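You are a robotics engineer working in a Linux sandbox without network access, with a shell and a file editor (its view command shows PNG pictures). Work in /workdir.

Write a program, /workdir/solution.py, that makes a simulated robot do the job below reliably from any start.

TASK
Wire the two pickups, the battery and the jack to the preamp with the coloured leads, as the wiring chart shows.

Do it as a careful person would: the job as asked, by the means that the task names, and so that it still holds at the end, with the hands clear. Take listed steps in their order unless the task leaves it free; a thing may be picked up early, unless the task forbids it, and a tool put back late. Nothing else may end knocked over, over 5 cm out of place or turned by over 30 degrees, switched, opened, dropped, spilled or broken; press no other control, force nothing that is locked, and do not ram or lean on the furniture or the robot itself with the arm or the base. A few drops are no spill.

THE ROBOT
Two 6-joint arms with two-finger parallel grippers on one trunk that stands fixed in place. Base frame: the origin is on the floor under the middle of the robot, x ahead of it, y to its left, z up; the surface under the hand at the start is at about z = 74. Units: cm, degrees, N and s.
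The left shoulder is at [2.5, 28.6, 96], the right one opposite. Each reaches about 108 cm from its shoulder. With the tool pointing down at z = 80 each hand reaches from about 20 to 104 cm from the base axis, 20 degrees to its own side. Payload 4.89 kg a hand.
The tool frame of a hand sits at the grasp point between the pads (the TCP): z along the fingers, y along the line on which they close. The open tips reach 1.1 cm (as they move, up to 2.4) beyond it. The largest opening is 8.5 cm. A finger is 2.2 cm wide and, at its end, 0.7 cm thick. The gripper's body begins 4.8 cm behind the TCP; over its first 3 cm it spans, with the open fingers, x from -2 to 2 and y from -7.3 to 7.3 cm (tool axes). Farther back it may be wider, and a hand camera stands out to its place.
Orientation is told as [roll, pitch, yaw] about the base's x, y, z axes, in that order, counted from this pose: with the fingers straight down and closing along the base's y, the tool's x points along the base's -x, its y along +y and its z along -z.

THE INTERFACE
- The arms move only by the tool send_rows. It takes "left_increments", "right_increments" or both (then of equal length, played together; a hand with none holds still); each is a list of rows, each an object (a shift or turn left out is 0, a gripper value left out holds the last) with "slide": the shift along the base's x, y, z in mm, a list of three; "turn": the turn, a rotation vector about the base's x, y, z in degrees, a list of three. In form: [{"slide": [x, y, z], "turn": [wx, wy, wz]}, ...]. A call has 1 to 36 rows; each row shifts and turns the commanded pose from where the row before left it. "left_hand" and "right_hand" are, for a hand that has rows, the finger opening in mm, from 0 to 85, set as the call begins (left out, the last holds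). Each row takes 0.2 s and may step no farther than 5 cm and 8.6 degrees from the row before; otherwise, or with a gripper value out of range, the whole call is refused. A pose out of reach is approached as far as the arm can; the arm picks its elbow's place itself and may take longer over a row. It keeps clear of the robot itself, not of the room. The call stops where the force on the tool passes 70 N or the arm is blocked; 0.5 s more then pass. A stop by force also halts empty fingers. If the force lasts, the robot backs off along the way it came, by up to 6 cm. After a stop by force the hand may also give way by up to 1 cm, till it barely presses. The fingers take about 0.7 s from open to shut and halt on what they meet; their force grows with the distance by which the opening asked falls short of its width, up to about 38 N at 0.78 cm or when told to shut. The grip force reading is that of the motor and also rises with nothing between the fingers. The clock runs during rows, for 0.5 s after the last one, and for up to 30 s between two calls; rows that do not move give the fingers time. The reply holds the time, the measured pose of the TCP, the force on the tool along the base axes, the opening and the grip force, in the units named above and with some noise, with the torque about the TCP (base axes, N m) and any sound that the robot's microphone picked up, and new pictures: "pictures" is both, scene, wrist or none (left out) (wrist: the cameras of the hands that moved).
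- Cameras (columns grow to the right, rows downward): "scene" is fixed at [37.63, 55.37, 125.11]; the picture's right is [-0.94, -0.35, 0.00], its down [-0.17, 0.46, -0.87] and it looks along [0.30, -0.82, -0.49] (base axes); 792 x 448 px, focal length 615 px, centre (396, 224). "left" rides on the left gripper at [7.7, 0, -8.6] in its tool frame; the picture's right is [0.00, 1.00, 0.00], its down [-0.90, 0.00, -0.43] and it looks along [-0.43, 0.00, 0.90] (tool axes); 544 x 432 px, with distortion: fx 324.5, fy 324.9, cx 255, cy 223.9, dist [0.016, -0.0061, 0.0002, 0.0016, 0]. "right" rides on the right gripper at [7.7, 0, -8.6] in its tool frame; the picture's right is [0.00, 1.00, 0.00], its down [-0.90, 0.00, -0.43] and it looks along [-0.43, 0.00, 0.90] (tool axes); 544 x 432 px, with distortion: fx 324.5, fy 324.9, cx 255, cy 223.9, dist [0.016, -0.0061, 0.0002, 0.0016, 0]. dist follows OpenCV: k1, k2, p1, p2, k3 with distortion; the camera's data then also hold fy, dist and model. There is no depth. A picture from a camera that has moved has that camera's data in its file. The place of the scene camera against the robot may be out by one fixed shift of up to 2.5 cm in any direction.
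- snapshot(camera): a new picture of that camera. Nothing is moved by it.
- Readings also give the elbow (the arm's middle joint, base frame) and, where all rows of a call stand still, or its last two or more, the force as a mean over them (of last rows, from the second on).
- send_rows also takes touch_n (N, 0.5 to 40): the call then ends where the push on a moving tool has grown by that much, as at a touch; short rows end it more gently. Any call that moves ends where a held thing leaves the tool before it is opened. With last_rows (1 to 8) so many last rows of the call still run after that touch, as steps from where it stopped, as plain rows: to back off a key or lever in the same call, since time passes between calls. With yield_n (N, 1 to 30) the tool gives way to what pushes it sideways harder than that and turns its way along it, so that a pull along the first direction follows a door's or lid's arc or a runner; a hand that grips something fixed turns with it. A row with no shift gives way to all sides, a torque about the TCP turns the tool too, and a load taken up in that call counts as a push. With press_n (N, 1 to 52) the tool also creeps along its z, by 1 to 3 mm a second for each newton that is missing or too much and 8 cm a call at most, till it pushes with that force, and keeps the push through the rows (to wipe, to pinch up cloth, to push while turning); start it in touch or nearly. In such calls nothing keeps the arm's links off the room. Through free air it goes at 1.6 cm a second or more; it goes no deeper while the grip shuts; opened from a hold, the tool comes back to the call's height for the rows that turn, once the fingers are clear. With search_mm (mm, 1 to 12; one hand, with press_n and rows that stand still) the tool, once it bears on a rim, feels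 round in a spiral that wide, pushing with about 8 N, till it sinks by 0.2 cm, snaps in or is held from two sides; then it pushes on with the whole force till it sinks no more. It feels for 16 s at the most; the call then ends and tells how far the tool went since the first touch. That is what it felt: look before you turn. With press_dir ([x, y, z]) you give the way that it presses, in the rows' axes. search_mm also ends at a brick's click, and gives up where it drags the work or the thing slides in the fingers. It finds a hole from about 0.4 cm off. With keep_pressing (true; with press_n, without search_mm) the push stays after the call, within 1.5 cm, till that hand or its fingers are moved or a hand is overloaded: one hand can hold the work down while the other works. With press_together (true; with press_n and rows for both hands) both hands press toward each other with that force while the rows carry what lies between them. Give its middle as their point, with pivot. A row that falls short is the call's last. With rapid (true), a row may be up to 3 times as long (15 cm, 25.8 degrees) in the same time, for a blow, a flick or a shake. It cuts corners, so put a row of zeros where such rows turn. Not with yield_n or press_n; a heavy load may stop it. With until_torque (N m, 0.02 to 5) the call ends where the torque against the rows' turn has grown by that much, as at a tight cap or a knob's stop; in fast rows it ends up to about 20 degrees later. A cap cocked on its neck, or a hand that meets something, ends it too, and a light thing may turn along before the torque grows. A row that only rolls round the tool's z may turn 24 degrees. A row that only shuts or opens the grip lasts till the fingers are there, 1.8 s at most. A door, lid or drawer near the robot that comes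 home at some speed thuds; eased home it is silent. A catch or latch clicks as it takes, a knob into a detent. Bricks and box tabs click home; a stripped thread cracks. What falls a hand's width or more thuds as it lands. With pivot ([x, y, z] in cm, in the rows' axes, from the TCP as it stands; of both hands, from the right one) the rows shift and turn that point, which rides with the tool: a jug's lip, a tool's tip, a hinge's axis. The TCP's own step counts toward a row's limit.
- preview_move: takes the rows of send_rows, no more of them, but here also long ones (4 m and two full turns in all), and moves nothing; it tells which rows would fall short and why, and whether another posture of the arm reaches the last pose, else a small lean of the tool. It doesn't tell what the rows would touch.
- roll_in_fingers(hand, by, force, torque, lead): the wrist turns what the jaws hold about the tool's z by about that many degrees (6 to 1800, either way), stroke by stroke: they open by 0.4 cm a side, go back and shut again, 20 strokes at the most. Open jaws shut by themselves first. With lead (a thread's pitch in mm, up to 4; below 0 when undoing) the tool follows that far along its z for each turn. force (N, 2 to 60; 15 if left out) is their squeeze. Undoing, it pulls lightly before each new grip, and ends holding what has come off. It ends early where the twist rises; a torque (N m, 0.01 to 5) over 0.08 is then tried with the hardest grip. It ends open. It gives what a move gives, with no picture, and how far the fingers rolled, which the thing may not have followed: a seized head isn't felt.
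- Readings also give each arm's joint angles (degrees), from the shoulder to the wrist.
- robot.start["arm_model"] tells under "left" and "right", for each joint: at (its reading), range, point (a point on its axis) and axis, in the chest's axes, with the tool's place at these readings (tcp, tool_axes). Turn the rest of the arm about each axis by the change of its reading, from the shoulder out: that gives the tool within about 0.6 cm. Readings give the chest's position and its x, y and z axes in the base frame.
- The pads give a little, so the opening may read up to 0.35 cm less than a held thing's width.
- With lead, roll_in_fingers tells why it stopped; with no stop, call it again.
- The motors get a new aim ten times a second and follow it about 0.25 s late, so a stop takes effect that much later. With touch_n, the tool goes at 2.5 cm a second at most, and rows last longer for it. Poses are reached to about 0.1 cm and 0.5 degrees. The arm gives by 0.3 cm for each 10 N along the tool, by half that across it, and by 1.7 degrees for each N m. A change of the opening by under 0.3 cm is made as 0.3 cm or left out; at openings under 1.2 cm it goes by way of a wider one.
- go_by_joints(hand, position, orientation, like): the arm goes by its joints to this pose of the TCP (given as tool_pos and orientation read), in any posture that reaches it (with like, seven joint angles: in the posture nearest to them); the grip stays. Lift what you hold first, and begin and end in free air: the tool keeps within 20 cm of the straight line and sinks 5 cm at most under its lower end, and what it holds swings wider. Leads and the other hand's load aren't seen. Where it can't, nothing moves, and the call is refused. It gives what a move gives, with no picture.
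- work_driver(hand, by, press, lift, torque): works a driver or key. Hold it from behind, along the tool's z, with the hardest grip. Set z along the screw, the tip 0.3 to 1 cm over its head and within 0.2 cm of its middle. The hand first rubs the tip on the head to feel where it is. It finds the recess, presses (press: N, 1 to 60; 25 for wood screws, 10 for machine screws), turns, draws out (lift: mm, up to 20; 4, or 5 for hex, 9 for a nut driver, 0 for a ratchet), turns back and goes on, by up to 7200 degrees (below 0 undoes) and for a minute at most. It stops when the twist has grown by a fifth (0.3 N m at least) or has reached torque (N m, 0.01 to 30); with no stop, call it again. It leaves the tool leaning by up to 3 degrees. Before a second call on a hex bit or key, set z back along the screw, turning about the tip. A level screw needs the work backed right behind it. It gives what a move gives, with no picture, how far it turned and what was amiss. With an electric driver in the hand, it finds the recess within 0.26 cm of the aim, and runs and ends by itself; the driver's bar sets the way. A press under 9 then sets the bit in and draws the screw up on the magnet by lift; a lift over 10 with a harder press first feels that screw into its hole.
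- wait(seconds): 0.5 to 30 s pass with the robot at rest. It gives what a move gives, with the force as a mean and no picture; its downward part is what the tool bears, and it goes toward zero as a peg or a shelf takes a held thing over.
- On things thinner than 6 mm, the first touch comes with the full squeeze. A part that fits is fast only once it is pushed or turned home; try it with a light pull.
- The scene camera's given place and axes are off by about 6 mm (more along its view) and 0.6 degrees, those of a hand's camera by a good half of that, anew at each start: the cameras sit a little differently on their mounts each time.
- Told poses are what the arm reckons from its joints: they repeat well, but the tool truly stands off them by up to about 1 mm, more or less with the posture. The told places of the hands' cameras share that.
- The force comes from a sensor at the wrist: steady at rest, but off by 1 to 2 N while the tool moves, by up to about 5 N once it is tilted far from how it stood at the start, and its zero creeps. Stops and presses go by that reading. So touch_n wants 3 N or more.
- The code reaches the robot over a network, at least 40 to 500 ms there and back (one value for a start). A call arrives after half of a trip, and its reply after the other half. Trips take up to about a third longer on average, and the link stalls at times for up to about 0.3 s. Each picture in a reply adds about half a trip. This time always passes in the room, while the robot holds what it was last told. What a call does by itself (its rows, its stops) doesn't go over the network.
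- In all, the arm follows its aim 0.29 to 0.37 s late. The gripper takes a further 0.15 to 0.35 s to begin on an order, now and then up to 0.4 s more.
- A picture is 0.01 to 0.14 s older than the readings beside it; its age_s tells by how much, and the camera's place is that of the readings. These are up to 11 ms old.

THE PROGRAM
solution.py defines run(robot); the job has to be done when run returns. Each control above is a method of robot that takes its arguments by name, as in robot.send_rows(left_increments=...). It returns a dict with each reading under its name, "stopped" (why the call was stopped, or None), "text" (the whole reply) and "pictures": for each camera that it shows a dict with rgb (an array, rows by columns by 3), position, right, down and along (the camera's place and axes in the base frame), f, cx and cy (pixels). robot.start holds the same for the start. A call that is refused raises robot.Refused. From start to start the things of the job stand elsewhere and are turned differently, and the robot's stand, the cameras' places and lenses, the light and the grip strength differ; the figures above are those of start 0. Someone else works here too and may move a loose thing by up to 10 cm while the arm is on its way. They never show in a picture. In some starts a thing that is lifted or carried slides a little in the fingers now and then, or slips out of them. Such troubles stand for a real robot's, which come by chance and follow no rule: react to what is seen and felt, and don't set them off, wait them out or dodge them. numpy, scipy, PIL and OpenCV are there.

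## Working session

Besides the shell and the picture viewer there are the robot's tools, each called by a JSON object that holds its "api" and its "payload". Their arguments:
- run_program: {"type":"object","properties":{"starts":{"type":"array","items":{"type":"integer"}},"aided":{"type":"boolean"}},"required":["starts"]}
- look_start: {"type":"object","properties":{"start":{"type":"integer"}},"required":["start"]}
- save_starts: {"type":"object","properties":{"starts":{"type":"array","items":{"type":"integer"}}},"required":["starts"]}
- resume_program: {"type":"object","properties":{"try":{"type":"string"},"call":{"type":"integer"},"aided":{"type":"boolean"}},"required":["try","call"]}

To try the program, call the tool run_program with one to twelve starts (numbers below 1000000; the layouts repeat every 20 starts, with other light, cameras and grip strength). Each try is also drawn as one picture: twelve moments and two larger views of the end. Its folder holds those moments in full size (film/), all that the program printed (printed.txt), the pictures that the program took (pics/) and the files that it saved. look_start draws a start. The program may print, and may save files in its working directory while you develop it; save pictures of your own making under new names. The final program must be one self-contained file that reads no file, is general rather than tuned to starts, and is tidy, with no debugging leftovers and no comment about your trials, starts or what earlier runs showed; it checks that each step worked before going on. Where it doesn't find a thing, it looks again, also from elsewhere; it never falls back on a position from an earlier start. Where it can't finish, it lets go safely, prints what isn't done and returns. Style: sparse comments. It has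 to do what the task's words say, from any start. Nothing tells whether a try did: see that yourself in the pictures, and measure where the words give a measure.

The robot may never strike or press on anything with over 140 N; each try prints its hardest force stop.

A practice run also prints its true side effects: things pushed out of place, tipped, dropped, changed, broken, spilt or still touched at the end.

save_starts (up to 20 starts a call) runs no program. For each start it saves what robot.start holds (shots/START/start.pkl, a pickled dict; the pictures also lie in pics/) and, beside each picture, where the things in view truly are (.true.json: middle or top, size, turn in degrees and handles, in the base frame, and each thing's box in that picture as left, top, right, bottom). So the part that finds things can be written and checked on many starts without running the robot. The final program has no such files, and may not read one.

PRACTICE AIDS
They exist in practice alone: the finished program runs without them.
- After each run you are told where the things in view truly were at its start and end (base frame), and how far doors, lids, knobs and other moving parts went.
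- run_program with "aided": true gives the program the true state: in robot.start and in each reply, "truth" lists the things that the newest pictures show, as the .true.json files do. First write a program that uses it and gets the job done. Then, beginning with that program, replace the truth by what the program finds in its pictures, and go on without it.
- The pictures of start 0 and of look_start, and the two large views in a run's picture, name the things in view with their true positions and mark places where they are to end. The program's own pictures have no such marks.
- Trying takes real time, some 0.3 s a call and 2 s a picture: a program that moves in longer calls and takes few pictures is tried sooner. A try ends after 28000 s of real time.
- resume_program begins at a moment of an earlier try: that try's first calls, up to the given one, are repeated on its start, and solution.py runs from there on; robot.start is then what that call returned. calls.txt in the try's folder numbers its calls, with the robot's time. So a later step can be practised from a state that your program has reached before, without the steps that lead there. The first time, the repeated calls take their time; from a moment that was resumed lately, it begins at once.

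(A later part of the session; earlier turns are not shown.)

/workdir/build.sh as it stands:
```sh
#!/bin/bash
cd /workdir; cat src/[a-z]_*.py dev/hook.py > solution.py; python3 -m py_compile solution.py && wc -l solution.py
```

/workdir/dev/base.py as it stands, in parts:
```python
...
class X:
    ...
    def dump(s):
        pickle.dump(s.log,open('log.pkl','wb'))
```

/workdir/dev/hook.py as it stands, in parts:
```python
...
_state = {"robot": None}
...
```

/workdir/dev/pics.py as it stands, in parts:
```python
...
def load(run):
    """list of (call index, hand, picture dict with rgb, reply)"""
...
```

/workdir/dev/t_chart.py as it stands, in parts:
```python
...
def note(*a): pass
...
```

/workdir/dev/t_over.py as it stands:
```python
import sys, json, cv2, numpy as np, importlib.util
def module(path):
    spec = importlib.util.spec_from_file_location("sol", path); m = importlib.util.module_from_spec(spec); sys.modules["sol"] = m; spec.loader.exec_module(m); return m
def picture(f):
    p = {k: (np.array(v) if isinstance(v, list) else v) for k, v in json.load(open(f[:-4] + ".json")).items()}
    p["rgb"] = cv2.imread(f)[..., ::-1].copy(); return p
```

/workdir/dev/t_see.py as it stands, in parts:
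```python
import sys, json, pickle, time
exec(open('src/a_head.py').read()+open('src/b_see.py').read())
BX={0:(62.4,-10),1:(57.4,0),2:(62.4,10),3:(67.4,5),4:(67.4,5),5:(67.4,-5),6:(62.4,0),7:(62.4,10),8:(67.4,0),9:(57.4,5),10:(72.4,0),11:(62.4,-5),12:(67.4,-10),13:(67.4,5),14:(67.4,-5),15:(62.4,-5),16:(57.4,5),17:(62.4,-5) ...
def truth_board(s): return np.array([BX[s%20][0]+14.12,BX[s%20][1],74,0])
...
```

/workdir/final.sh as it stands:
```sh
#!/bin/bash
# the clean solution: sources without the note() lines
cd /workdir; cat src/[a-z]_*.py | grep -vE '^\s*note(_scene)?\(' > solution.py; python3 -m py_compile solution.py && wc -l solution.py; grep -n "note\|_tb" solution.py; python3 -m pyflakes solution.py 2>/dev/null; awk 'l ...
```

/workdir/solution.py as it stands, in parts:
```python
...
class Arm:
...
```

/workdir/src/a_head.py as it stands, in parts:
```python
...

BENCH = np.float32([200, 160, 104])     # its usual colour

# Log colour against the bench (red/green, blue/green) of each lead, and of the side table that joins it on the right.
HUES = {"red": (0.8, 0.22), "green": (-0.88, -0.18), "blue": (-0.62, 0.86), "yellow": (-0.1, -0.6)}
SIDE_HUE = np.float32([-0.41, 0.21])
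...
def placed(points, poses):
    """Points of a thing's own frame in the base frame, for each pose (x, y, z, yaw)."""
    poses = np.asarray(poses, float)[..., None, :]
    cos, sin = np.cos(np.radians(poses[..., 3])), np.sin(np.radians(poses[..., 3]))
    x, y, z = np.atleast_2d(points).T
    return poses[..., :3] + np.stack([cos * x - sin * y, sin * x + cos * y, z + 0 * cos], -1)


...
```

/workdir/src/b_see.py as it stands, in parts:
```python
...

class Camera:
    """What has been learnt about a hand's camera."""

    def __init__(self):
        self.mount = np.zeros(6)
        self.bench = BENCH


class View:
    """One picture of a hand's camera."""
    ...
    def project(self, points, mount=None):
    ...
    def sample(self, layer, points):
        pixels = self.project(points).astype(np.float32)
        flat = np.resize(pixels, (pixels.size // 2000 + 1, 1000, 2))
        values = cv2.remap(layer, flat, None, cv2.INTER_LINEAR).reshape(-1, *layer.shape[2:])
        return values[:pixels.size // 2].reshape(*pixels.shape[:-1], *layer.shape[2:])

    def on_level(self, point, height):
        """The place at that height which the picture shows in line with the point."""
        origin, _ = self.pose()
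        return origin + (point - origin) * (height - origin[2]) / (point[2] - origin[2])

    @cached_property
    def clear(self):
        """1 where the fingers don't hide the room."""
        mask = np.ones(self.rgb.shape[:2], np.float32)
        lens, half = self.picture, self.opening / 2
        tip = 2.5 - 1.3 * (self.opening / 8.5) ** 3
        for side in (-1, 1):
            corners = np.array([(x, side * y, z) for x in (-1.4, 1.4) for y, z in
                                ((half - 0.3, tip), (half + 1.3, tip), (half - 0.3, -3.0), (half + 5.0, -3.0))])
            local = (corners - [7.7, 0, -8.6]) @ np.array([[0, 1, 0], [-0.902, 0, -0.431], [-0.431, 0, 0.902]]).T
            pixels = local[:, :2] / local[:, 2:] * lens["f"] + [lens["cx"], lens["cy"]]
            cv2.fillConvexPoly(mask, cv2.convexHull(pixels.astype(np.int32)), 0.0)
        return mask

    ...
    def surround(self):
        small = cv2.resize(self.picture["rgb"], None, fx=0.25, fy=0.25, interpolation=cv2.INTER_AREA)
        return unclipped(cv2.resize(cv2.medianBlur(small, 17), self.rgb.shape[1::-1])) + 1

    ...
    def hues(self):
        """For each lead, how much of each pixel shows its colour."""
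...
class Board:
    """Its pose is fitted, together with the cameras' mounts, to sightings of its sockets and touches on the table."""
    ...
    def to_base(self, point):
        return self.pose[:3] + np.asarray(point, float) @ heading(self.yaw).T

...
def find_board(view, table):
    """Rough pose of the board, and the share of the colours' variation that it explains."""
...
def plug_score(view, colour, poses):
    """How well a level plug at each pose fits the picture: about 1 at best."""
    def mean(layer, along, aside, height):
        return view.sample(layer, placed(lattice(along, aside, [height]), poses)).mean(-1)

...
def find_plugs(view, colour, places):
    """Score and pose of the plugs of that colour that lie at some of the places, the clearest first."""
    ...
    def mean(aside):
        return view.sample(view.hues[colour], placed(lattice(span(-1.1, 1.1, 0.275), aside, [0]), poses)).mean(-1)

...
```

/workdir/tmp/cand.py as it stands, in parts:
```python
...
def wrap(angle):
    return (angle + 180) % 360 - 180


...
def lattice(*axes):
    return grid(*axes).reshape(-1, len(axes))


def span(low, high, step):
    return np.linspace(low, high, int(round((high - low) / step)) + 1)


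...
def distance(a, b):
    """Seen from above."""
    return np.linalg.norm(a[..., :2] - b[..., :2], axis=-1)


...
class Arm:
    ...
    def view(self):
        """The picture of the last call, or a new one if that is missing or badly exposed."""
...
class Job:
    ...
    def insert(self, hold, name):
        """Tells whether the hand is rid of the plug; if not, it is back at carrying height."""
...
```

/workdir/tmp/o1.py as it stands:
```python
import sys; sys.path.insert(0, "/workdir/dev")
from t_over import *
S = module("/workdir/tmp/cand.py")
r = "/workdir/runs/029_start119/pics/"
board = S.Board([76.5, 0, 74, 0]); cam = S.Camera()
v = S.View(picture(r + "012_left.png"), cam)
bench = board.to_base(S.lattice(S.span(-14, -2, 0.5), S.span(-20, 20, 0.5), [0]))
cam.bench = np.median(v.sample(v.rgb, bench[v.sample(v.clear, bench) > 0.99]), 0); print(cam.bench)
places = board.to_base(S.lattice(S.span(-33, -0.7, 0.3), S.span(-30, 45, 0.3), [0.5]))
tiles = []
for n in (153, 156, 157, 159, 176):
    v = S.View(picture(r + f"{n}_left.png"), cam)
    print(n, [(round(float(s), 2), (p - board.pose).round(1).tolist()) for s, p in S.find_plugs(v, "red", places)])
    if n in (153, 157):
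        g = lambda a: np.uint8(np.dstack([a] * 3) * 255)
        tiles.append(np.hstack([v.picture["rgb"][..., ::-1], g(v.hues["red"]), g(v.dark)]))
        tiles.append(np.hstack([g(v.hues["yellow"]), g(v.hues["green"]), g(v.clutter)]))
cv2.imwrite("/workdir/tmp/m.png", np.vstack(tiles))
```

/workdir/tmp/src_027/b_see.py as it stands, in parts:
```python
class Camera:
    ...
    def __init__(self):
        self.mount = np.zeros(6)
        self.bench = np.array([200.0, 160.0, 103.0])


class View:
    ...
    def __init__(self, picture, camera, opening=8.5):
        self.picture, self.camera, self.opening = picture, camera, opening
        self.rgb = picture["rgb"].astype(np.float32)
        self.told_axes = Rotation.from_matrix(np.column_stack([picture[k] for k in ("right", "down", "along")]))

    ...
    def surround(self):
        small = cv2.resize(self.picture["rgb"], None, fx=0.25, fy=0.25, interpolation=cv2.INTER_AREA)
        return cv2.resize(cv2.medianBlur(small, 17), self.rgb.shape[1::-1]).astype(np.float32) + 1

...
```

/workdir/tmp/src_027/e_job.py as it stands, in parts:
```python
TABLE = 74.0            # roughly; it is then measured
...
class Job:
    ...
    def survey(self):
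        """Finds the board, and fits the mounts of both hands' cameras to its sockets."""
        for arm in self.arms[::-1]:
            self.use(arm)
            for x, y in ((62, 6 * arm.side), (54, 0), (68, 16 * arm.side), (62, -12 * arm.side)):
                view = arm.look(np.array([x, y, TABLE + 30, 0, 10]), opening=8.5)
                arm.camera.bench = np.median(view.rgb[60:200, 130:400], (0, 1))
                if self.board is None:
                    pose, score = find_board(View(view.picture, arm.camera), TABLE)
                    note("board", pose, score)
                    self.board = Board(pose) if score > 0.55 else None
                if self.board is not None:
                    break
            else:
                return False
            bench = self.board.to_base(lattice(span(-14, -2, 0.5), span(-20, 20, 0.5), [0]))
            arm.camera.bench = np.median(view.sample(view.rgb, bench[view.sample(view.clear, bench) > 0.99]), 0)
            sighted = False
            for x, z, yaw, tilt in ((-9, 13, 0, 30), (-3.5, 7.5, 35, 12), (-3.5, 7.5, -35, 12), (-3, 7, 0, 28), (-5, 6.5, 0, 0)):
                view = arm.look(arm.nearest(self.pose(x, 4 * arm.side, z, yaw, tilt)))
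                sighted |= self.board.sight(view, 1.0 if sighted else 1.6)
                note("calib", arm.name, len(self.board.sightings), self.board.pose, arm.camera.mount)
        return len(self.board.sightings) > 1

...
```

View /workdir/tmp/m.png

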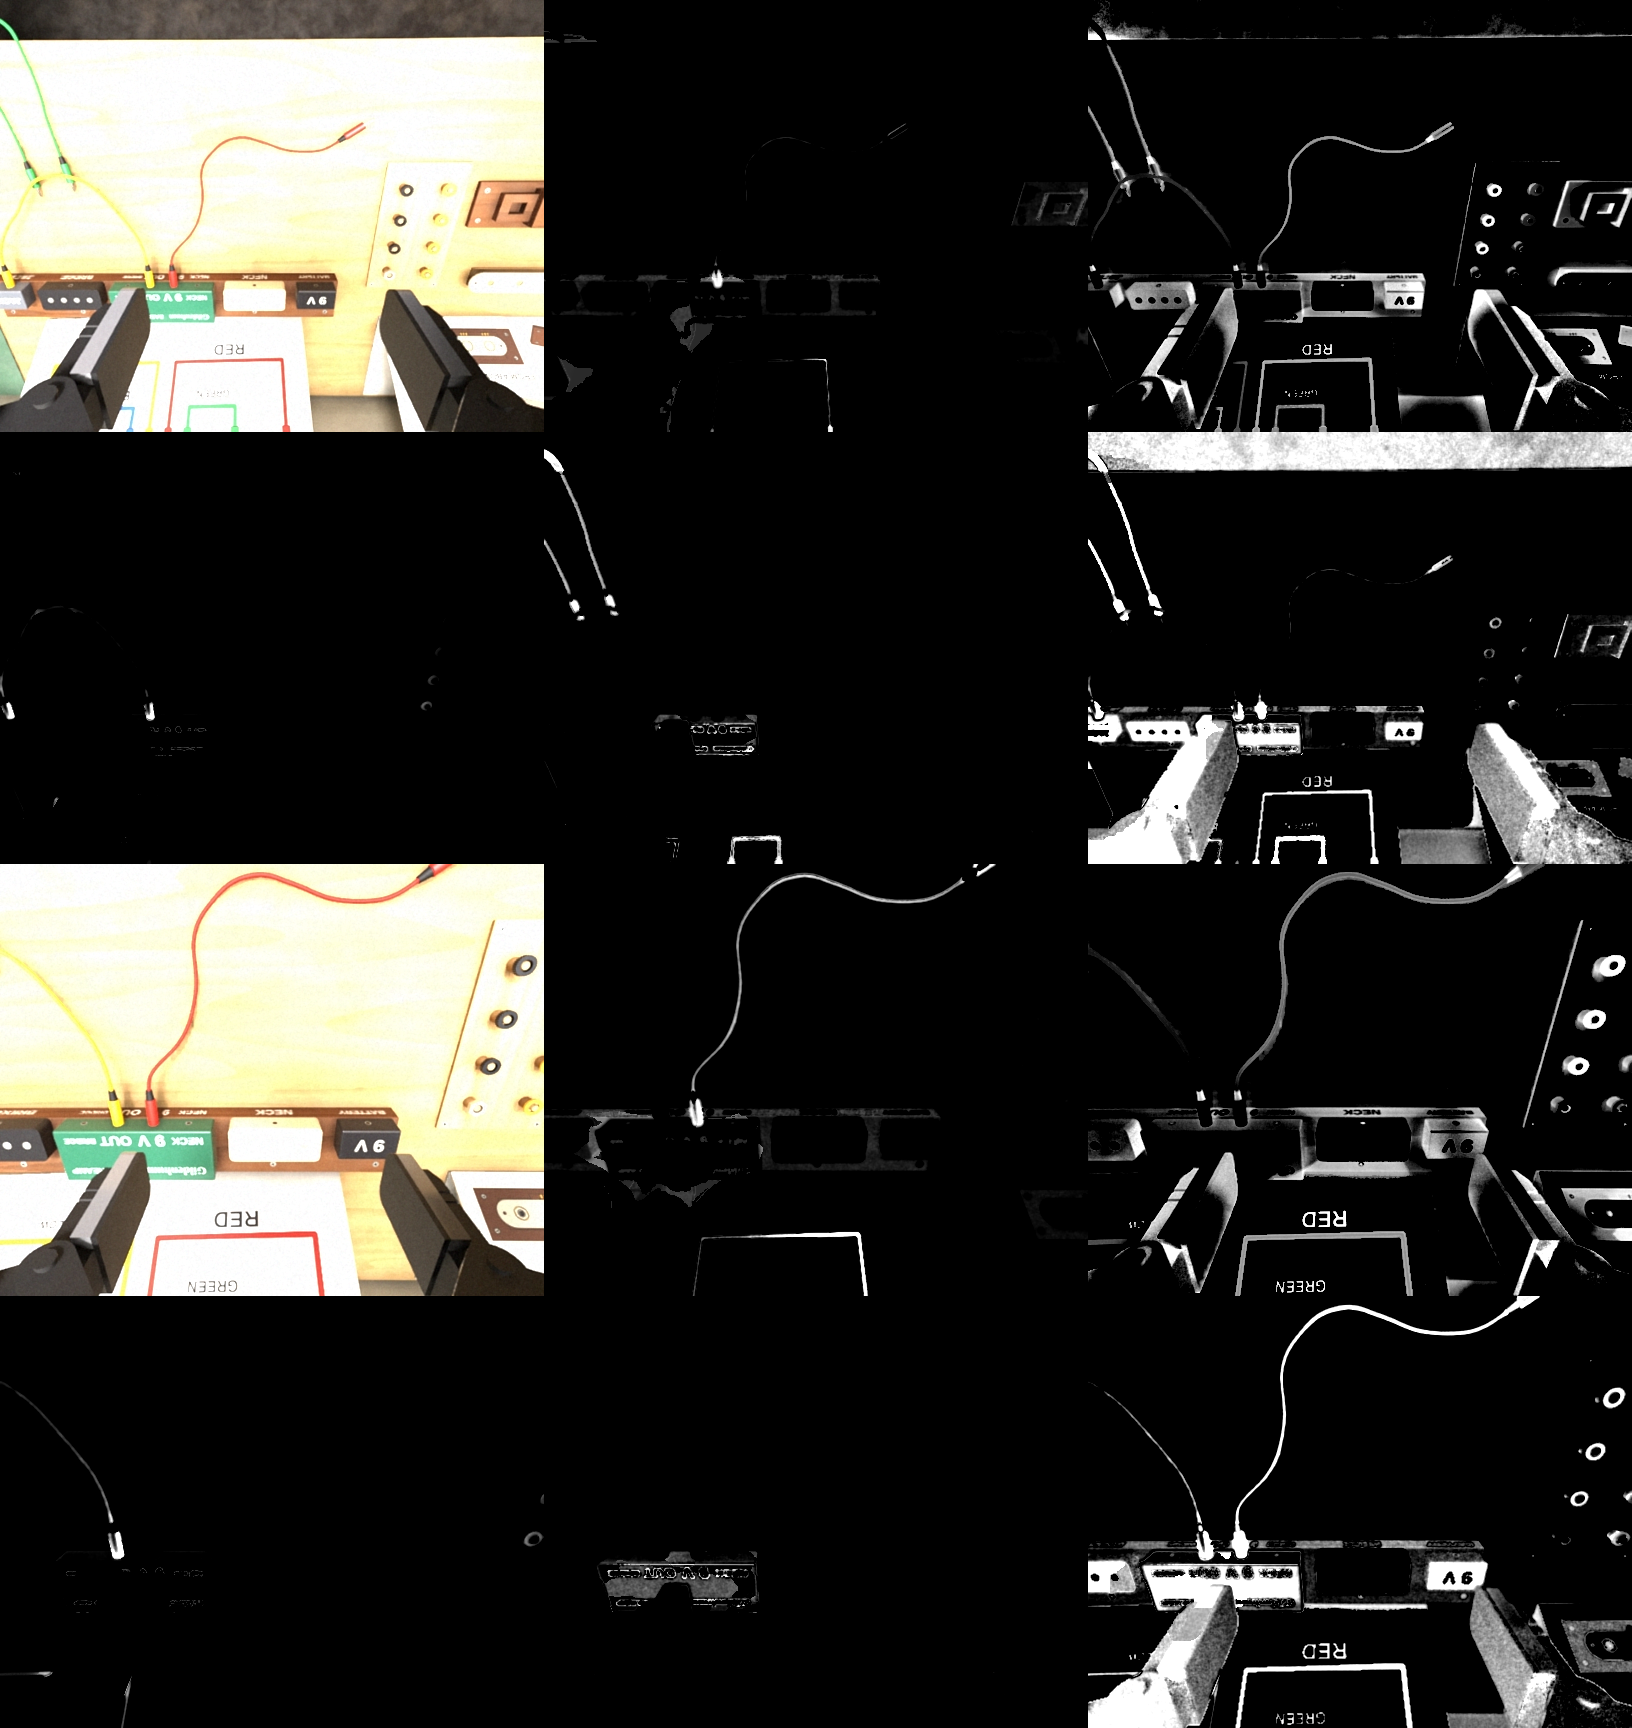

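```bash
cd /workdir && rm -r src && cp -r tmp/src_027 src && cat dev/replay.py && python3 - <<'EOF'
def sub(path, old, new):
    s = open(path).read()
    assert s.count(old) == 1, (path, old, s.count(old))
    open(path, "w").write(s.replace(old, new))
A, B, J = "src/a_head.py", "src/b_see.py", "src/e_job.py"
sub(A, '''# Log colour against the bench (red/green, blue/green) of each lead''', '''BENCH = np.float32([200, 160, 104])     # its usual colour
POWER = 0.6

# Log colour against the bench (red/green, blue/green) of each lead''')
sub(B, '''class Camera:''', '''def clipped(values):
    return np.clip((values - 238) / 8, 0, 1)


def as_bench(rgb):
    """The colours, with overexposed channels raised to what the other channels suggest for the bench."""
    red, green, blue = np.moveaxis(np.float32(rgb), -1, 0)
    green = green + clipped(green) * np.maximum(blue * BENCH[1] / BENCH[2] - green, 0)
    red = red + clipped(red) * np.maximum(green * BENCH[0] / BENCH[1] - red, 0)
    return np.stack([red, green, blue], -1)


class Camera:''')
sub(B, "self.bench = np.array([200.0, 160.0, 103.0])", "self.bench = BENCH")
sub(B, '''        self.rgb = picture["rgb"].astype(np.float32)
''', '')
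sub(B, '''    @cached_property
    def tint(self):''', '''    def restored(self, rgb):
        return np.clip(as_bench(rgb), 1, np.maximum(np.float32(self.camera.bench), 255))

    @cached_property
    def rgb(self):
        """An overexposed channel is taken to be nearly as bright as the bench round it."""
        rgb = self.restored(self.picture["rgb"])
        return rgb * np.maximum(self.surround / rgb, 1) ** (POWER * clipped(rgb))

    @cached_property
    def tint(self):''')
sub(B, "return cv2.resize(cv2.medianBlur(small, 17), self.rgb.shape[1::-1]).astype(np.float32) + 1", "return self.restored(cv2.resize(cv2.medianBlur(small, 17), self.picture[\"rgb\"].shape[1::-1]))")
EOF
cat src/[a-z]_*.py | grep -vE '^\s*note(_scene)?\(' > tmp/cand.py
sed -i 's#cam.bench = np.median(v.sample(v.rgb, \(.*\)), 0); print#cam.bench = S.as_bench(np.median(v.sample(v.picture["rgb"], \1), 0)); print#' tmp/o1.py; grep cam.bench tmp/o1.py; python3 tmp/o1.py; nproc
```

```text
"""dev/replay.py RUN[,RUN] [k ...]: plans again on the overviews of a run"""
import sys,time; sys.path.insert(0,'/workdir/dev')
from pics import *
exec(open('solution.py').read().split('import pickle as _pickle')[0])
def note(*a): print('   ',*[np.round(x,1) if isinstance(x,(np.ndarray,float)) else x for x in a])
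def views_of(s,P):
    Q=[q for q in P if q[0]<=s['call'] and q[1]!='scene']
    if 'views' in s: Q=[[q for q in Q if np.allclose(q[2]['position'],v)][-1] for v in s['views']]
    else: Q=Q[-2:]
    vs=[]
    for i,h,p,r in Q:
        c=Camera();c.mount,c.bench=s['cams'][h];vs.append(View(rgb(p),c))
    return vs,h
def job_at(run,k,P=None):
    S=pickle.load(open(run+'/scenes.pkl','rb'));P=P or load(run);s=S[k]
    st=pickle.load(open(f"shots/{int(run.split('start')[1])%60}/start.pkl",'rb'))
    class Rb: start=st
    J=Job(Rb);J.board=Board(s['board']);J.seated=set(s['seated']);vs,h=views_of(s,P)
    J.arm=J.arms[h=='right']
    return J,Scene(J.board,vs,J.seated)
if __name__=='__main__':
  for run in sys.argv[1].split(','):
    for k in map(int,sys.argv[2:]):
        t0=time.time();J,sc=job_at(run,k);b=J.board;t1=time.time()
        c=J.next_lead(sc)
        print(run,k,*[f"{c[0].upper()}" + "".join("(%.0f,%.0f,%.0f%s%s)" % (*(e.plug - b.pose)[:2], wrap(e.plug[3]), " LR"[e.side], "" if e.seen else "?") for e in es) for c, es in sc.ends.items()], '->',c,c and J.in_the_way(sc,c))
        if c:
            for cost,e,name,arm,way in J.plans(sc,c): print('     %.2f'%cost,(e.plug-b.pose)[:2].round(),name,arm.name,way is not None and (way[0]-b.pose).round())
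        print('     %.1f+%.1fs'%(t1-t0,time.time()-t1))
cam.bench = S.as_bench(np.median(v.sample(v.picture["rgb"], bench[v.sample(v.clear, bench) > 0.99]), 0)); print(cam.bench)
[400. 320. 208.]
153 []
156 [(0.36, [-21.6, 26.6, 0.5, 122.5])]
157 []
159 [(0.7, [-21.9, 26.6, 0.5, 122.5]), (0.43, [-21.7, 26.3, 0.5, -53.8])]
176 [(0.59, [-9.4, 27.8, 0.5, 77.5])]
2
```

View /workdir/tmp/m.png

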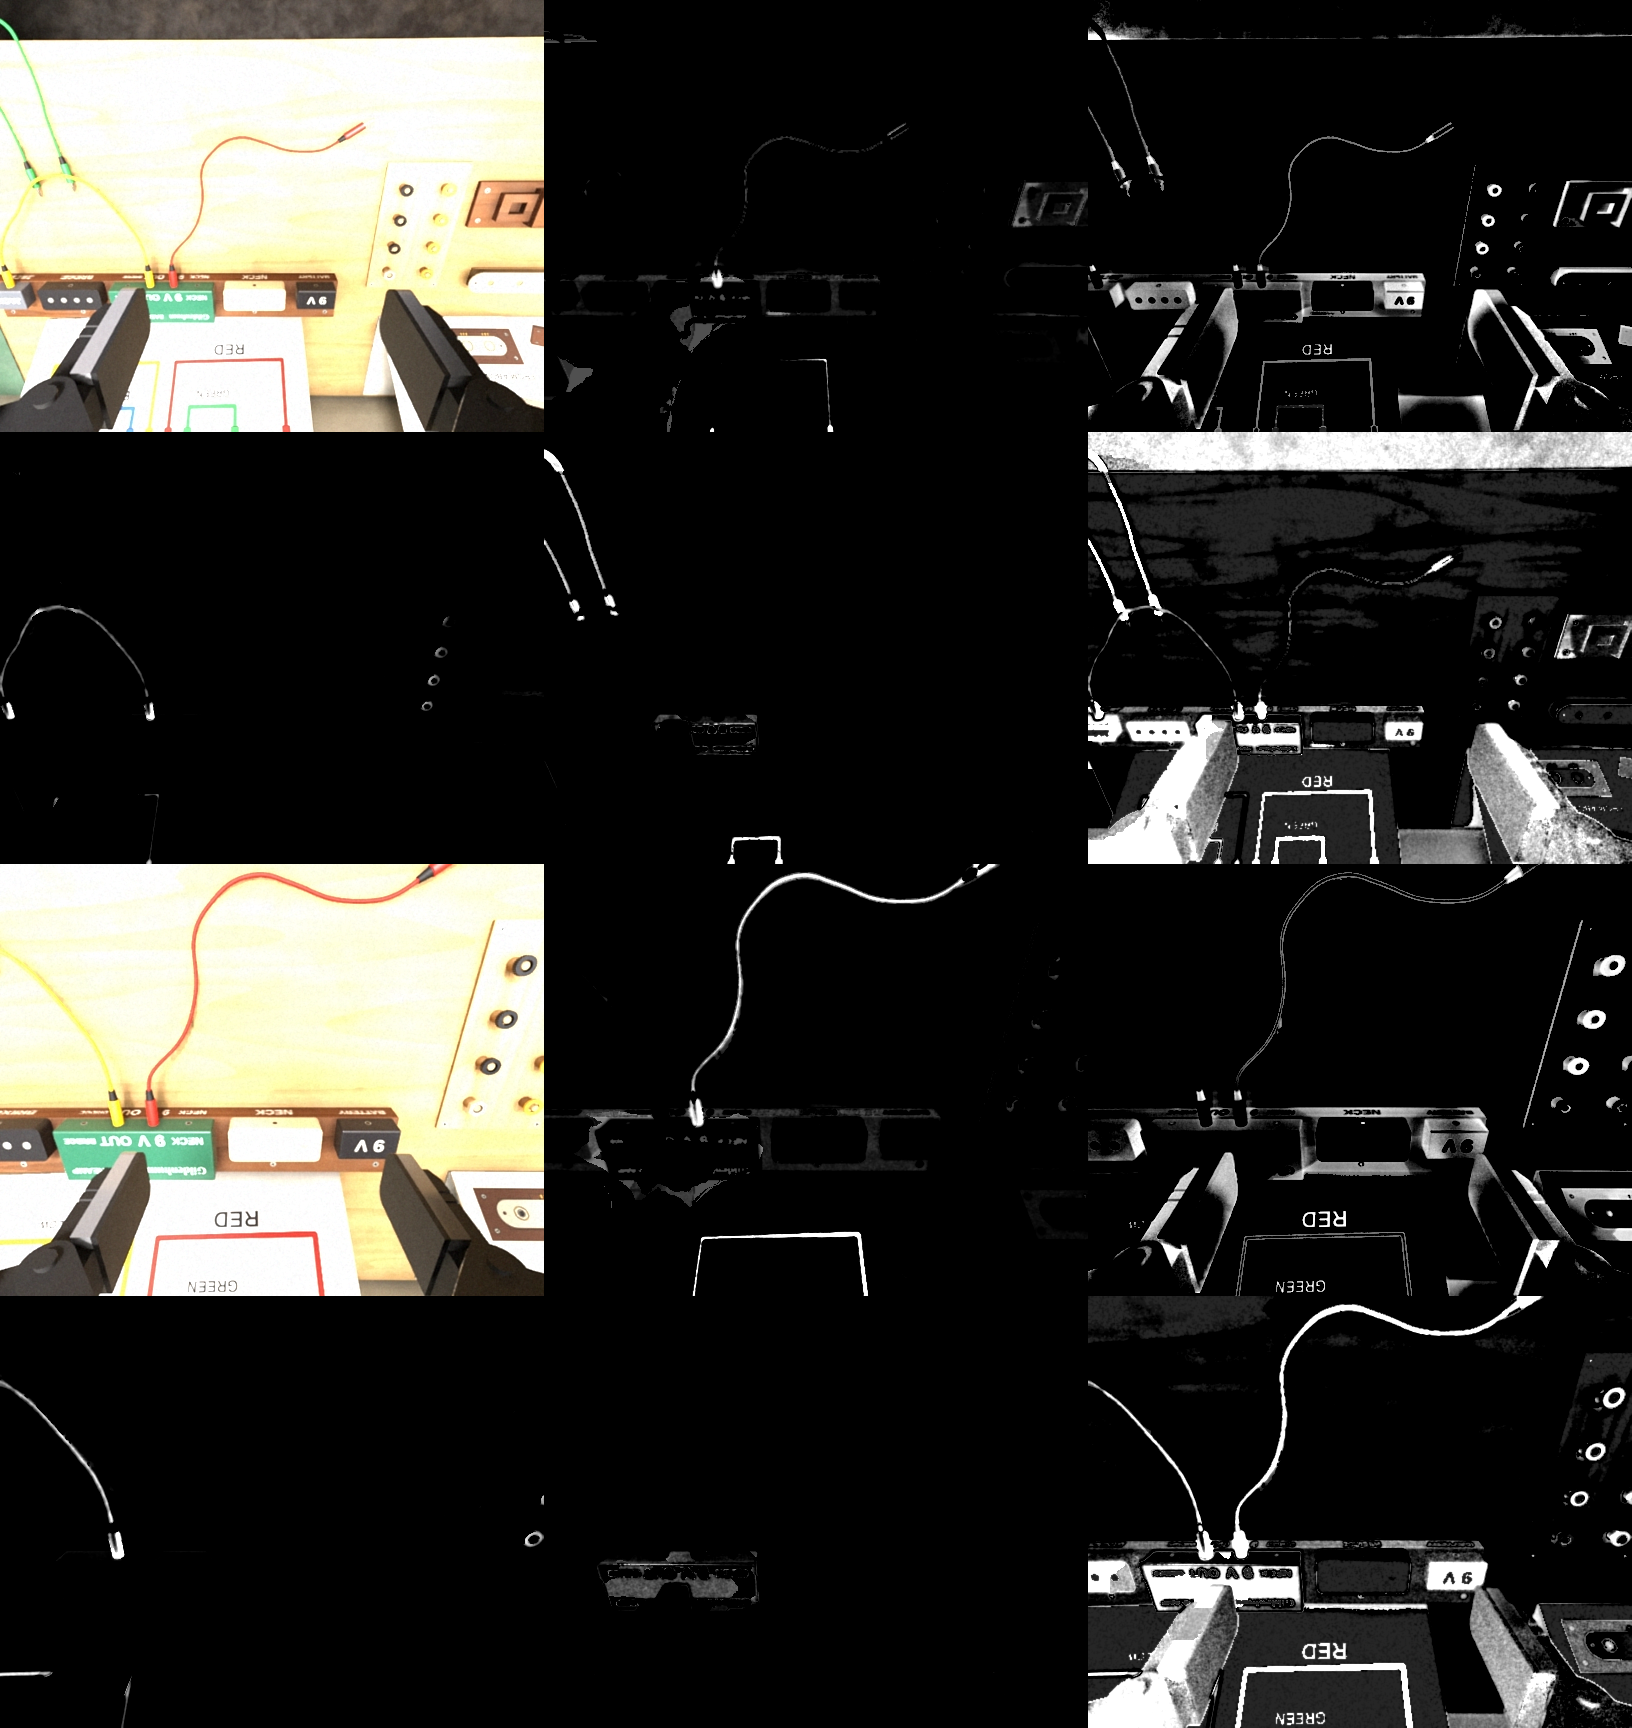

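```bash
cd /workdir && sed -n 1,25p dev/t_see.py | cut -c1-200; ls runs/027_start100/pics/*.png | head -20 | xargs -n1 basename | tr '\n' ' '; python3 -c "
import json;d=json.load(open('shots/200/pics/000_scene.true.json'));print(type(d), (d if isinstance(d,list) else list(d.items()))[:2])" | cut -c1-700
```

```text
import sys, json, pickle, time
exec(open('src/a_head.py').read()+open('src/b_see.py').read())
BX={0:(62.4,-10),1:(57.4,0),2:(62.4,10),3:(67.4,5),4:(67.4,5),5:(67.4,-5),6:(62.4,0),7:(62.4,10),8:(67.4,0),9:(57.4,5),10:(72.4,0),11:(62.4,-5),12:(67.4,-10),13:(67.4,5),14:(67.4,-5),15:(62.4,-5),16:(
def truth_board(s): return np.array([BX[s%20][0]+14.12,BX[s%20][1],74,0])
def mk(p,s):
    c=Camera();v=View(p,c);b=Board(truth_board(s))
    W=b.to_base(lattice(span(-25,-2,1),span(-25,25,1),[0]));m=v.sample(v.clear,W)>.99
    c.bench=np.median(v.sample(v.rgb,W[m]),0);return v,b
if __name__=='__main__':
    good=[];bad=[];t0=time.time()
    for s in range(60):
        st=pickle.load(open(f'shots/{s}/start.pkl','rb'))
        for h in ('left','right'):
            v,b=mk(st['pictures'][h],s)
            T=[t for t in json.load(open(f'shots/{s}/pics/000_{h}.true.json'))['things'] if 'plug' in t['name']]
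            places=b.to_base(lattice(span(-38,-1.5,.3),span(-40,36,.3),[.5]))
            for c in HUES:
                P=find_plugs(v,c,places)
                for t in T:
                    if not t['name'].startswith(c): continue
                    d=[np.linalg.norm(p.pose[:2]-t['centre'][:2]) for p in P]
                    vis=v.sample(v.clear,np.array(t['centre'])+lattice([-2.5,2.5],[-1,1],[0])).min()>.99
                    if d and min(d)<1.3:
                        p=P.pop(int(np.argmin(d)));e=wrap(p.pose[3]-t['yaw']-90)
                        if vis: good.append((p.score,min(d),abs(e) if abs(t['yaw'])>20 and t['yaw']<0 else 0,s,h,c))
000_left.png 000_right.png 000_scene.png 002_right.png 004_right.png 005_right.png 007_right.png 008_right.png 010_right.png 013_left.png 014_left.png 016_left.png 017_left.png 019_left.png 020_left.png 022_left.png 023_left.png 025_left.png 028_right.png 029_right.png <class 'dict'> [('time_s', 0.0), ('things', [{'name': 'green lead', 'centre': [58.4, -33.1, 74.2], 'corners': [[51.7, -34.6, 74.2], [53.4, -38.2, 74.2], [67.2, -31.2, 74.5], [64.9, -27.0, 74.5]], 'top_z': 74.5, 'box': [441, 356, 550, 448]}, {'name': 'green plug', 'centre': [66.9, -25.9, 74.5], 'size': [1.0, 1.0, 5.0], 'yaw': -62.0, 'tilt': 90, 'foot_top_z': [74.0, 75.0], 'box': [507, 336, 528, 360]}, {'name': 'green plug', 'centre': [69.2, -30.1, 74.5], 'size': [1.0, 1.0, 5.0], 'yaw': -62.0, 'tilt': 90, 'foot_top_z': [74.0, 75.0], 'box': [547, 350, 567, 375]}, {'name': 'red lead', 'centre': [55.3, -16.5, 74.2], 'corners': [[48.8, -18.5, 74.2], [63.8, -19.2, 74.5], [64.0, -14.4, 74.5], [49.1,
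```

```bash
cd /workdir && python3 - <<'EOF'
s = open("src/b_see.py").read()
old = '''            along, across = ratio.real, np.abs(ratio.imag)'''
print(s.count(old))
EOF
cat > dev/t_gain.py <<'EOF'
"""plug recall on overviews made brighter; reference = solution_027 on the picture as taken"""
import sys, glob, os, pickle, re; sys.path.insert(0, "/workdir/dev")
from t_over import *
cv2.setNumThreads(1)
src = open("/workdir/dev/t_see.py").read().split("\n"); exec(src[2]); exec(src[3])
OLD = module("/workdir/tmp/solution_027.py")
def setup(S, first, board, gain):
    cam = S.Camera(); v = S.View(gained(first, gain), cam)
    pts = board.to_base(S.lattice(S.span(-14, -2, 0.5), S.span(-20, 20, 0.5), [0]))
    cam.bench = np.median(v.sample(np.float32(v.picture["rgb"]), pts[v.sample(v.clear, pts) > 0.99]), 0)
    if hasattr(S, "as_bench"): cam.bench = S.as_bench(cam.bench)
    return cam
def gained(p, gain):
    if gain == 1: return p
    rgb = cv2.GaussianBlur(np.minimum(np.float32(p["rgb"]) * gain, 255), (0, 0), 0.45)
    return dict(p, rgb=np.uint8(rgb))
def plugs(S, view, board):
    places = board.to_base(S.lattice(S.span(-31, -4.5, 0.3), S.span(-29, 29, 0.3), [0.5]))
    return {c: S.find_plugs(view, c, places) for c in S.HUES}
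if not os.path.exists("tmp/gain_ref.pkl"):
    ref = []
    for r in sorted(glob.glob("runs/02[789]_*"))[:-1]:
        s = int(r.split("start")[1]); board = OLD.Board(truth_board(s))
        fs = [f for f in sorted(glob.glob(r + "/pics/*.png")) if "/000" not in f]
        high = [f for f in fs if abs(json.load(open(f[:-4] + ".json"))["position"][2] - 116.6) < 0.4]
        for f in high[:2] + high[6:8]:
            first = next(g for g in fs if g.endswith(f.split("_")[-1]))
            cam = setup(OLD, picture(first), board, 1)
            ref.append((s, first, f, cam.bench[1], plugs(OLD, OLD.View(picture(f), cam), board)))
    pickle.dump(ref, open("tmp/gain_ref.pkl", "wb"))
ref = pickle.load(open("tmp/gain_ref.pkl", "rb"))
def test(S, name, levels=(0, 215, 260, 320)):
    out = []
    for level in levels:
        hit = {c: [] for c in S.HUES}; wrong = 0
        for s, first, f, g, want in ref:
            board = S.Board(truth_board(s)); gain = level / g if level else 1
            got = plugs(S, S.View(gained(picture(f), gain), setup(S, picture(first), board, gain)), board)
            near = lambda a, b: S.distance(a, b) < 0.7 and abs(S.wrap(a[3] - b[3])) < 20
            for c in want:
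                hit[c] += [any(near(p, q) for _, q in got[c][:3]) for sc, p in want[c][:2] if sc > 0.55]
                wrong += sum(not any(near(p, q) for _, p in want[c]) for _, q in got[c][:2])
        out.append(f"{level}: " + " ".join(f"{c[0]}{np.mean(h):.2f}" for c, h in hit.items()) + f" extra {wrong}")
    r = "runs/029_start119/pics/"; board = S.Board([76.5, 0, 74, 0]); cam = setup(S, picture(r + "012_left.png"), board, 1)
    real = [max([sc for sc, _ in plugs(S, S.View(picture(r + f"{n}_left.png"), cam), board)["red"]] + [0]) for n in (153, 172, 192, 211, 230, 249, 269, 283, 156, 176, 196, 215)]
    print(name, " | ".join(out), "| real", np.round(real, 2).tolist(), flush=True)
if __name__ == "__main__":
    test(OLD, "old")
    S = module("/workdir/tmp/cand.py")
    for S.POWER in (0.6, 1.0): test(S, f"power {S.POWER}")
EOF
time python3 dev/t_gain.py
```

```text
1
old 0: r1.00 g1.00 b1.00 y1.00 extra 0 | 215: r1.00 g1.00 b1.00 y1.00 extra 0 | 260: r0.99 g0.83 b0.84 y0.96 extra 0 | 320: r0.00 g0.06 b0.15 y0.95 extra 1 | real [0, 0, 0, 0, 0, 0, 0, 0, 0, 0, 0, 0]
power 0.6 0: r1.00 g1.00 b1.00 y1.00 extra 0 | 215: r0.99 g1.00 b1.00 y1.00 extra 0 | 260: r0.97 g0.97 b0.97 y0.97 extra 0 | 320: r0.79 g0.99 b0.64 y0.93 extra 0 | real [0.0, 0.37, 0.0, 0.5, 0.41, 0.39, 0.5, 0.58, 0.37, 0.59, 0.61, 0.65]
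power 1.0 0: r1.00 g1.00 b1.00 y1.00 extra 0 | 215: r1.00 g1.00 b1.00 y1.00 extra 0 | 260: r1.00 g0.97 b0.97 y0.99 extra 0 | 320: r0.99 g0.99 b0.64 y0.97 extra 0 | real [0.0, 0.6, 0.52, 0.64, 0.55, 0.58, 0.62, 0.66, 0.49, 0.82, 0.82, 0.84]
real	3m22.896s
user	3m0.480s
sys	0m21.565s
```

```bash
cd /workdir && python3 - <<'EOF'
def sub(path, old, new):
    s = open(path).read()
    assert s.count(old) == 1, (path, old, s.count(old))
    open(path, "w").write(s.replace(old, new))
A, B, J = "src/a_head.py", "src/b_see.py", "src/e_job.py"
sub(A, "POWER = 0.6\n", "")
sub(B, '''        """An overexposed channel is taken to be nearly as bright as the bench round it."""
        rgb = self.restored(self.picture["rgb"])
        return rgb * np.maximum(self.surround / rgb, 1) ** (POWER * clipped(rgb))''', '''        """An overexposed channel is taken to be as bright as the bench round it."""
        rgb = self.restored(self.picture["rgb"])
        return rgb + clipped(rgb) * np.maximum(self.surround - rgb, 0)''')
sub(B, "mask = np.ones(self.rgb.shape[:2], np.float32)", 'mask = np.ones(self.picture["rgb"].shape[:2], np.float32)')
sub(J, "arm.camera.bench = np.median(view.rgb[60:200, 130:400], (0, 1))", 'arm.camera.bench = as_bench(np.median(view.picture["rgb"][60:200, 130:400], (0, 1)))')
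sub(J, "find_board(View(view.picture, arm.camera), TABLE)", "find_board(view, TABLE)")
sub(J, "            arm.camera.bench = np.median(view.sample(view.rgb, bench[view.sample(view.clear, bench) > 0.99]), 0)",
'''            shown = bench[view.sample(view.clear, bench) > 0.99]
            arm.camera.bench = as_bench(np.median(view.sample(view.picture["rgb"], shown), 0))''')
EOF
cat src/[a-z]_*.py | grep -vE '^\s*note(_scene)?\(' > tmp/cand.py
cat > tmp/o2.py <<'EOF'
import sys; sys.path.insert(0, "/workdir/dev")
from t_gain import *
S = module("/workdir/tmp/cand.py"); tiles = []
for s, first, f, g, want in ref[::4]:
    board = S.Board(truth_board(s)); gain = 320 / g
    v = S.View(gained(picture(f), gain), setup(S, picture(first), board, gain))
    for sc, p in want["blue"][:1]:
        score = S.plug_score(v, "blue", p[None])[0]
        u, w = v.project(p[:3]).astype(int)
        if 20 < u < 520 and 20 < w < 410:
            px = S.placed(S.lattice([-1, 0, 0.6], [-0.33, 0, 0.33], [0.3]), p)
            print(s, round(float(sc), 2), round(float(score), 2), v.sample(v.picture["rgb"], px).mean(0).round(), v.sample(v.tint, px).mean(0).round(2), v.sample(v.hues["blue"], px).mean().round(2))
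            cut = lambda a: cv2.resize(a[w - 20:w + 20, u - 20:u + 20], None, fx=3, fy=3, interpolation=0)
            gr = lambda a: np.uint8(np.dstack([a] * 3) * 255)
            tiles.append(np.vstack([cut(v.picture["rgb"][..., ::-1]), cut(gr(v.hues["blue"])), cut(gr(v.dark))]))
cv2.imwrite("/workdir/tmp/m.png", np.hstack(tiles[:12]))
EOF
python3 tmp/o2.py
```

```text
100 0.71 0.7 [106. 156. 244.] [-0.54  0.81 -0.7 ] 0.99
101 0.73 0.58 [132. 198. 254.] [-0.56  0.6  -0.51] 0.88
102 0.75 0.74 [118. 171. 245.] [-0.53  0.72 -0.59] 0.95
103 0.75 0.3 [166. 220. 253.] [-0.51  0.47 -0.2 ] 0.53
104 0.76 0.29 [146. 218. 253.] [-0.63  0.44 -0.22] 0.47
105 0.75 0.35 [160. 211. 252.] [-0.53  0.48 -0.3 ] 0.58
106 0.76 0.26 [159. 226. 254.] [-0.63  0.4  -0.21] 0.43
107 0.73 0.69 [ 95. 162. 247.] [-0.66  0.78 -0.68] 1.0
108 0.74 0.69 [125. 185. 250.] [-0.55  0.67 -0.54] 0.93
109 0.75 0.17 [158. 224. 254.] [-0.66  0.35 -0.22] 0.34
110 0.72 0.65 [145. 199. 248.] [-0.48  0.6  -0.39] 0.89
111 0.76 0.71 [ 87. 139. 231.] [-0.61  0.86 -0.83] 1.0
112 0.83 0.8 [129. 186. 240.] [-0.52  0.63 -0.47] 0.96
113 0.72 0.09 [155. 238. 255.] [-0.77  0.25 -0.12] 0.26
114 0.66 0.08 [199. 244. 255.] [-0.51  0.25 -0.09] 0.21
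115 0.73 0.66 [125. 192. 252.] [-0.58  0.64 -0.48] 0.89
116 0.76 0.74 [128. 186. 248.] [-0.53  0.66 -0.45] 0.95
117 0.71 0.7 [133. 190. 247.] [-0.52  0.64 -0.46] 0.96
118 0.77 0.36 [159. 211. 251.] [-0.51  0.5  -0.26] 0.57
```

View /workdir/tmp/m.png

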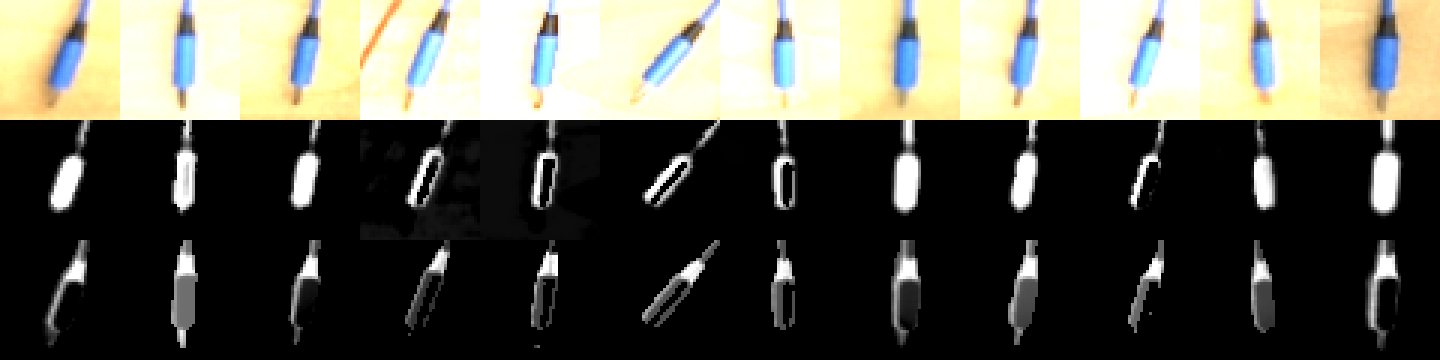

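```bash
cd /workdir && python3 - <<'EOF'
def sub(path, old, new):
    s = open(path).read()
    assert s.count(old) == 1, (path, old, s.count(old))
    open(path, "w").write(s.replace(old, new))
A, B = "src/a_head.py", "src/b_see.py"
sub(B, '''        """An overexposed channel is taken to be as bright as the bench round it."""
        rgb = self.restored(self.picture["rgb"])
        return rgb + clipped(rgb) * np.maximum(self.surround - rgb, 0)''', '''        """An overexposed channel is taken to be as bright as in the bench round it; that of a blue thing, as its red."""
        rgb = self.restored(self.picture["rgb"])
        level = np.where(rgb[..., :1] > NEARLY_WHITE, self.surround, self.surround[..., [0, 1, 0]])
        return rgb + clipped(rgb) * np.maximum(level - rgb, 0)''')
sub(B, "return np.clip((values - 238) / 8, 0, 1)", "return np.clip((values - NEARLY_WHITE) / 8, 0, 1)")
sub(A, "BENCH = np.float32([200, 160, 104])     # its usual colour\n", "BENCH = np.float32([200, 160, 104])     # its usual colour\nNEARLY_WHITE = 238\n")
EOF
cat src/[a-z]_*.py | grep -vE '^\s*note(_scene)?\(' > tmp/cand.py
cat > tmp/o3.py <<'EOF'
import sys; sys.path.insert(0, "/workdir/dev")
from t_gain import *
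test(module("/workdir/tmp/cand.py"), "new")
EOF
python3 tmp/o3.py; diff tmp/solution_027.py tmp/cand.py; cat dev/exp_slip.py
```

```text
new 0: r1.00 g1.00 b1.00 y1.00 extra 0 | 215: r1.00 g1.00 b1.00 y1.00 extra 0 | 260: r1.00 g0.97 b1.00 y0.99 extra 0 | 320: r0.99 g0.96 b1.00 y0.97 extra 0 | real [0.0, 0.6, 0.52, 0.65, 0.56, 0.58, 0.62, 0.66, 0.5, 0.82, 0.82, 0.85]
37a38,40
> BENCH = np.float32([200, 160, 104])     # its usual colour
> NEARLY_WHITE = 238
> 
97a101,112
> def clipped(values):
>     return np.clip((values - NEARLY_WHITE) / 8, 0, 1)
> 
> 
> def as_bench(rgb):
>     """The colours, with overexposed channels raised to what the other channels suggest for the bench."""
>     red, green, blue = np.moveaxis(np.float32(rgb), -1, 0)
>     green = green + clipped(green) * np.maximum(blue * BENCH[1] / BENCH[2] - green, 0)
>     red = red + clipped(red) * np.maximum(green * BENCH[0] / BENCH[1] - red, 0)
>     return np.stack([red, green, blue], -1)
> 
> 
103c118
<         self.bench = np.array([200.0, 160.0, 103.0])
---
>         self.bench = BENCH
111d125
<         self.rgb = picture["rgb"].astype(np.float32)
145c159
<         mask = np.ones(self.rgb.shape[:2], np.float32)
---
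>         mask = np.ones(self.picture["rgb"].shape[:2], np.float32)
161a176,185
>     def restored(self, rgb):
>         return np.clip(as_bench(rgb), 1, np.maximum(np.float32(self.camera.bench), 255))
> 
>     @cached_property
>     def rgb(self):
>         """An overexposed channel is taken to be as bright as in the bench round it; that of a blue thing, as its red."""
>         rgb = self.restored(self.picture["rgb"])
>         level = np.where(rgb[..., :1] > NEARLY_WHITE, self.surround, self.surround[..., [0, 1, 0]])
>         return rgb + clipped(rgb) * np.maximum(level - rgb, 0)
> 
169c193
<         return cv2.resize(cv2.medianBlur(small, 17), self.rgb.shape[1::-1]).astype(np.float32) + 1
---
>         return self.restored(cv2.resize(cv2.medianBlur(small, 17), self.picture["rgb"].shape[1::-1]))
781c805
<                 arm.camera.bench = np.median(view.rgb[60:200, 130:400], (0, 1))
---
>                 arm.camera.bench = as_bench(np.median(view.picture["rgb"][60:200, 130:400], (0, 1)))
783c807
<                     pose, score = find_board(View(view.picture, arm.camera), TABLE)
---
>                     pose, score = find_board(view, TABLE)
790c814,815
<             arm.camera.bench = np.median(view.sample(view.rgb, bench[view.sample(view.clear, bench) > 0.99]), 0)
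---
>             shown = bench[view.sample(view.clear, bench) > 0.99]
>             arm.camera.bench = as_bench(np.median(view.sample(view.picture["rgb"], shown), 0))
_play = Arm.play
_slip = {}
def _slippy(self, path, options):
    if not _slip:
        rng = np.random.default_rng(int(abs(self.robot.start["left_tool_pos"][0]) * 1000 + self.robot.start["pictures"]["left"]["f"] * 100))
        _slip.update(rng=rng, rows=0, at=sorted(rng.integers(10, 520, 2)))
    if self.opening == 0 and 0.8 < self.width < 1.2 and path[0][2] > 82 and _slip["at"]:
        left = _slip["at"][0] - _slip["rows"]
        _slip["rows"] += len(path)
        if left < len(path):
            _slip["at"].pop(0)
            part = path[:max(left, 1)]
            _play(self, part, {})
            _play(self, [part[-1]] * 5, {self.name + "_hand": 22})
            _play(self, [part[-1]] * 4, {self.name + "_hand": 0})
            note("INJECTED slip at", self.position)
            return False
    return _play(self, path, options)
Arm.play = _slippy
```

```bash
cd /workdir && cat > dev/exp_gain.py <<'EOF'


_gain = {}
_view_init = View.__init__
def _bright(self, picture, camera, opening=8.5):
    if "natural" not in _gain:
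        ims = [_state["robot"].start["pictures"][h]["rgb"] for h in ("left", "right")]
        _gain["natural"] = max(np.median(im[60:200, 130:400, 1]) for im in ims) > 212
        note("natural exposure", _gain["natural"])
    if not _gain["natural"]:
        g = _gain.setdefault(id(camera), 300 / np.median(picture["rgb"][60:200, 130:400, 1]))
        picture = dict(picture, rgb=np.uint8(cv2.GaussianBlur(np.minimum(np.float32(picture["rgb"]) * g, 255), (0, 0), 0.45)))
    _view_init(self, picture, camera, opening)
View.__init__ = _bright
def _view(self):
    picture = (self.reply.get("pictures") or {}).get(self.name)
    for _ in range(6):
        if picture is not None and np.percentile(picture["rgb"][::4, ::4, 1], 90) * _gain.get(id(self.camera), 1) > 0.4 * self.camera.bench[1]:
            break
        picture = self.robot.snapshot(camera=self.name)["pictures"][self.name]
    return View(picture, self.camera, self.width)
Arm.view = _view
EOF
./build.sh && cat dev/exp_gain.py >> solution.py && python3 -m py_compile solution.py; python3 - <<'EOF'
import cv2, numpy as np
for d in ["runs/029_start119", "shots/295", "shots/252", "shots/246", "runs/015_start60", "shots/201", "shots/206", "shots/212", "shots/214", "shots/210"]:
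    print(d, [float(np.median(cv2.imread(f"/workdir/{d}/pics/000_{h}.png")[60:200, 130:400, 1])) for h in ("left", "right")])
EOF
```

```text
1293 solution.py
runs/029_start119 [254.0, 172.0]
shots/295 [194.0, 215.0]
shots/252 [182.0, 179.0]
shots/246 [163.0, 216.0]
runs/015_start60 [217.0, 205.0]
shots/201 [137.0, 192.0]
shots/206 [174.0, 165.0]
shots/212 [145.0, 131.0]
shots/214 [175.0, 92.0]
shots/210 [37.0, 125.0]
```

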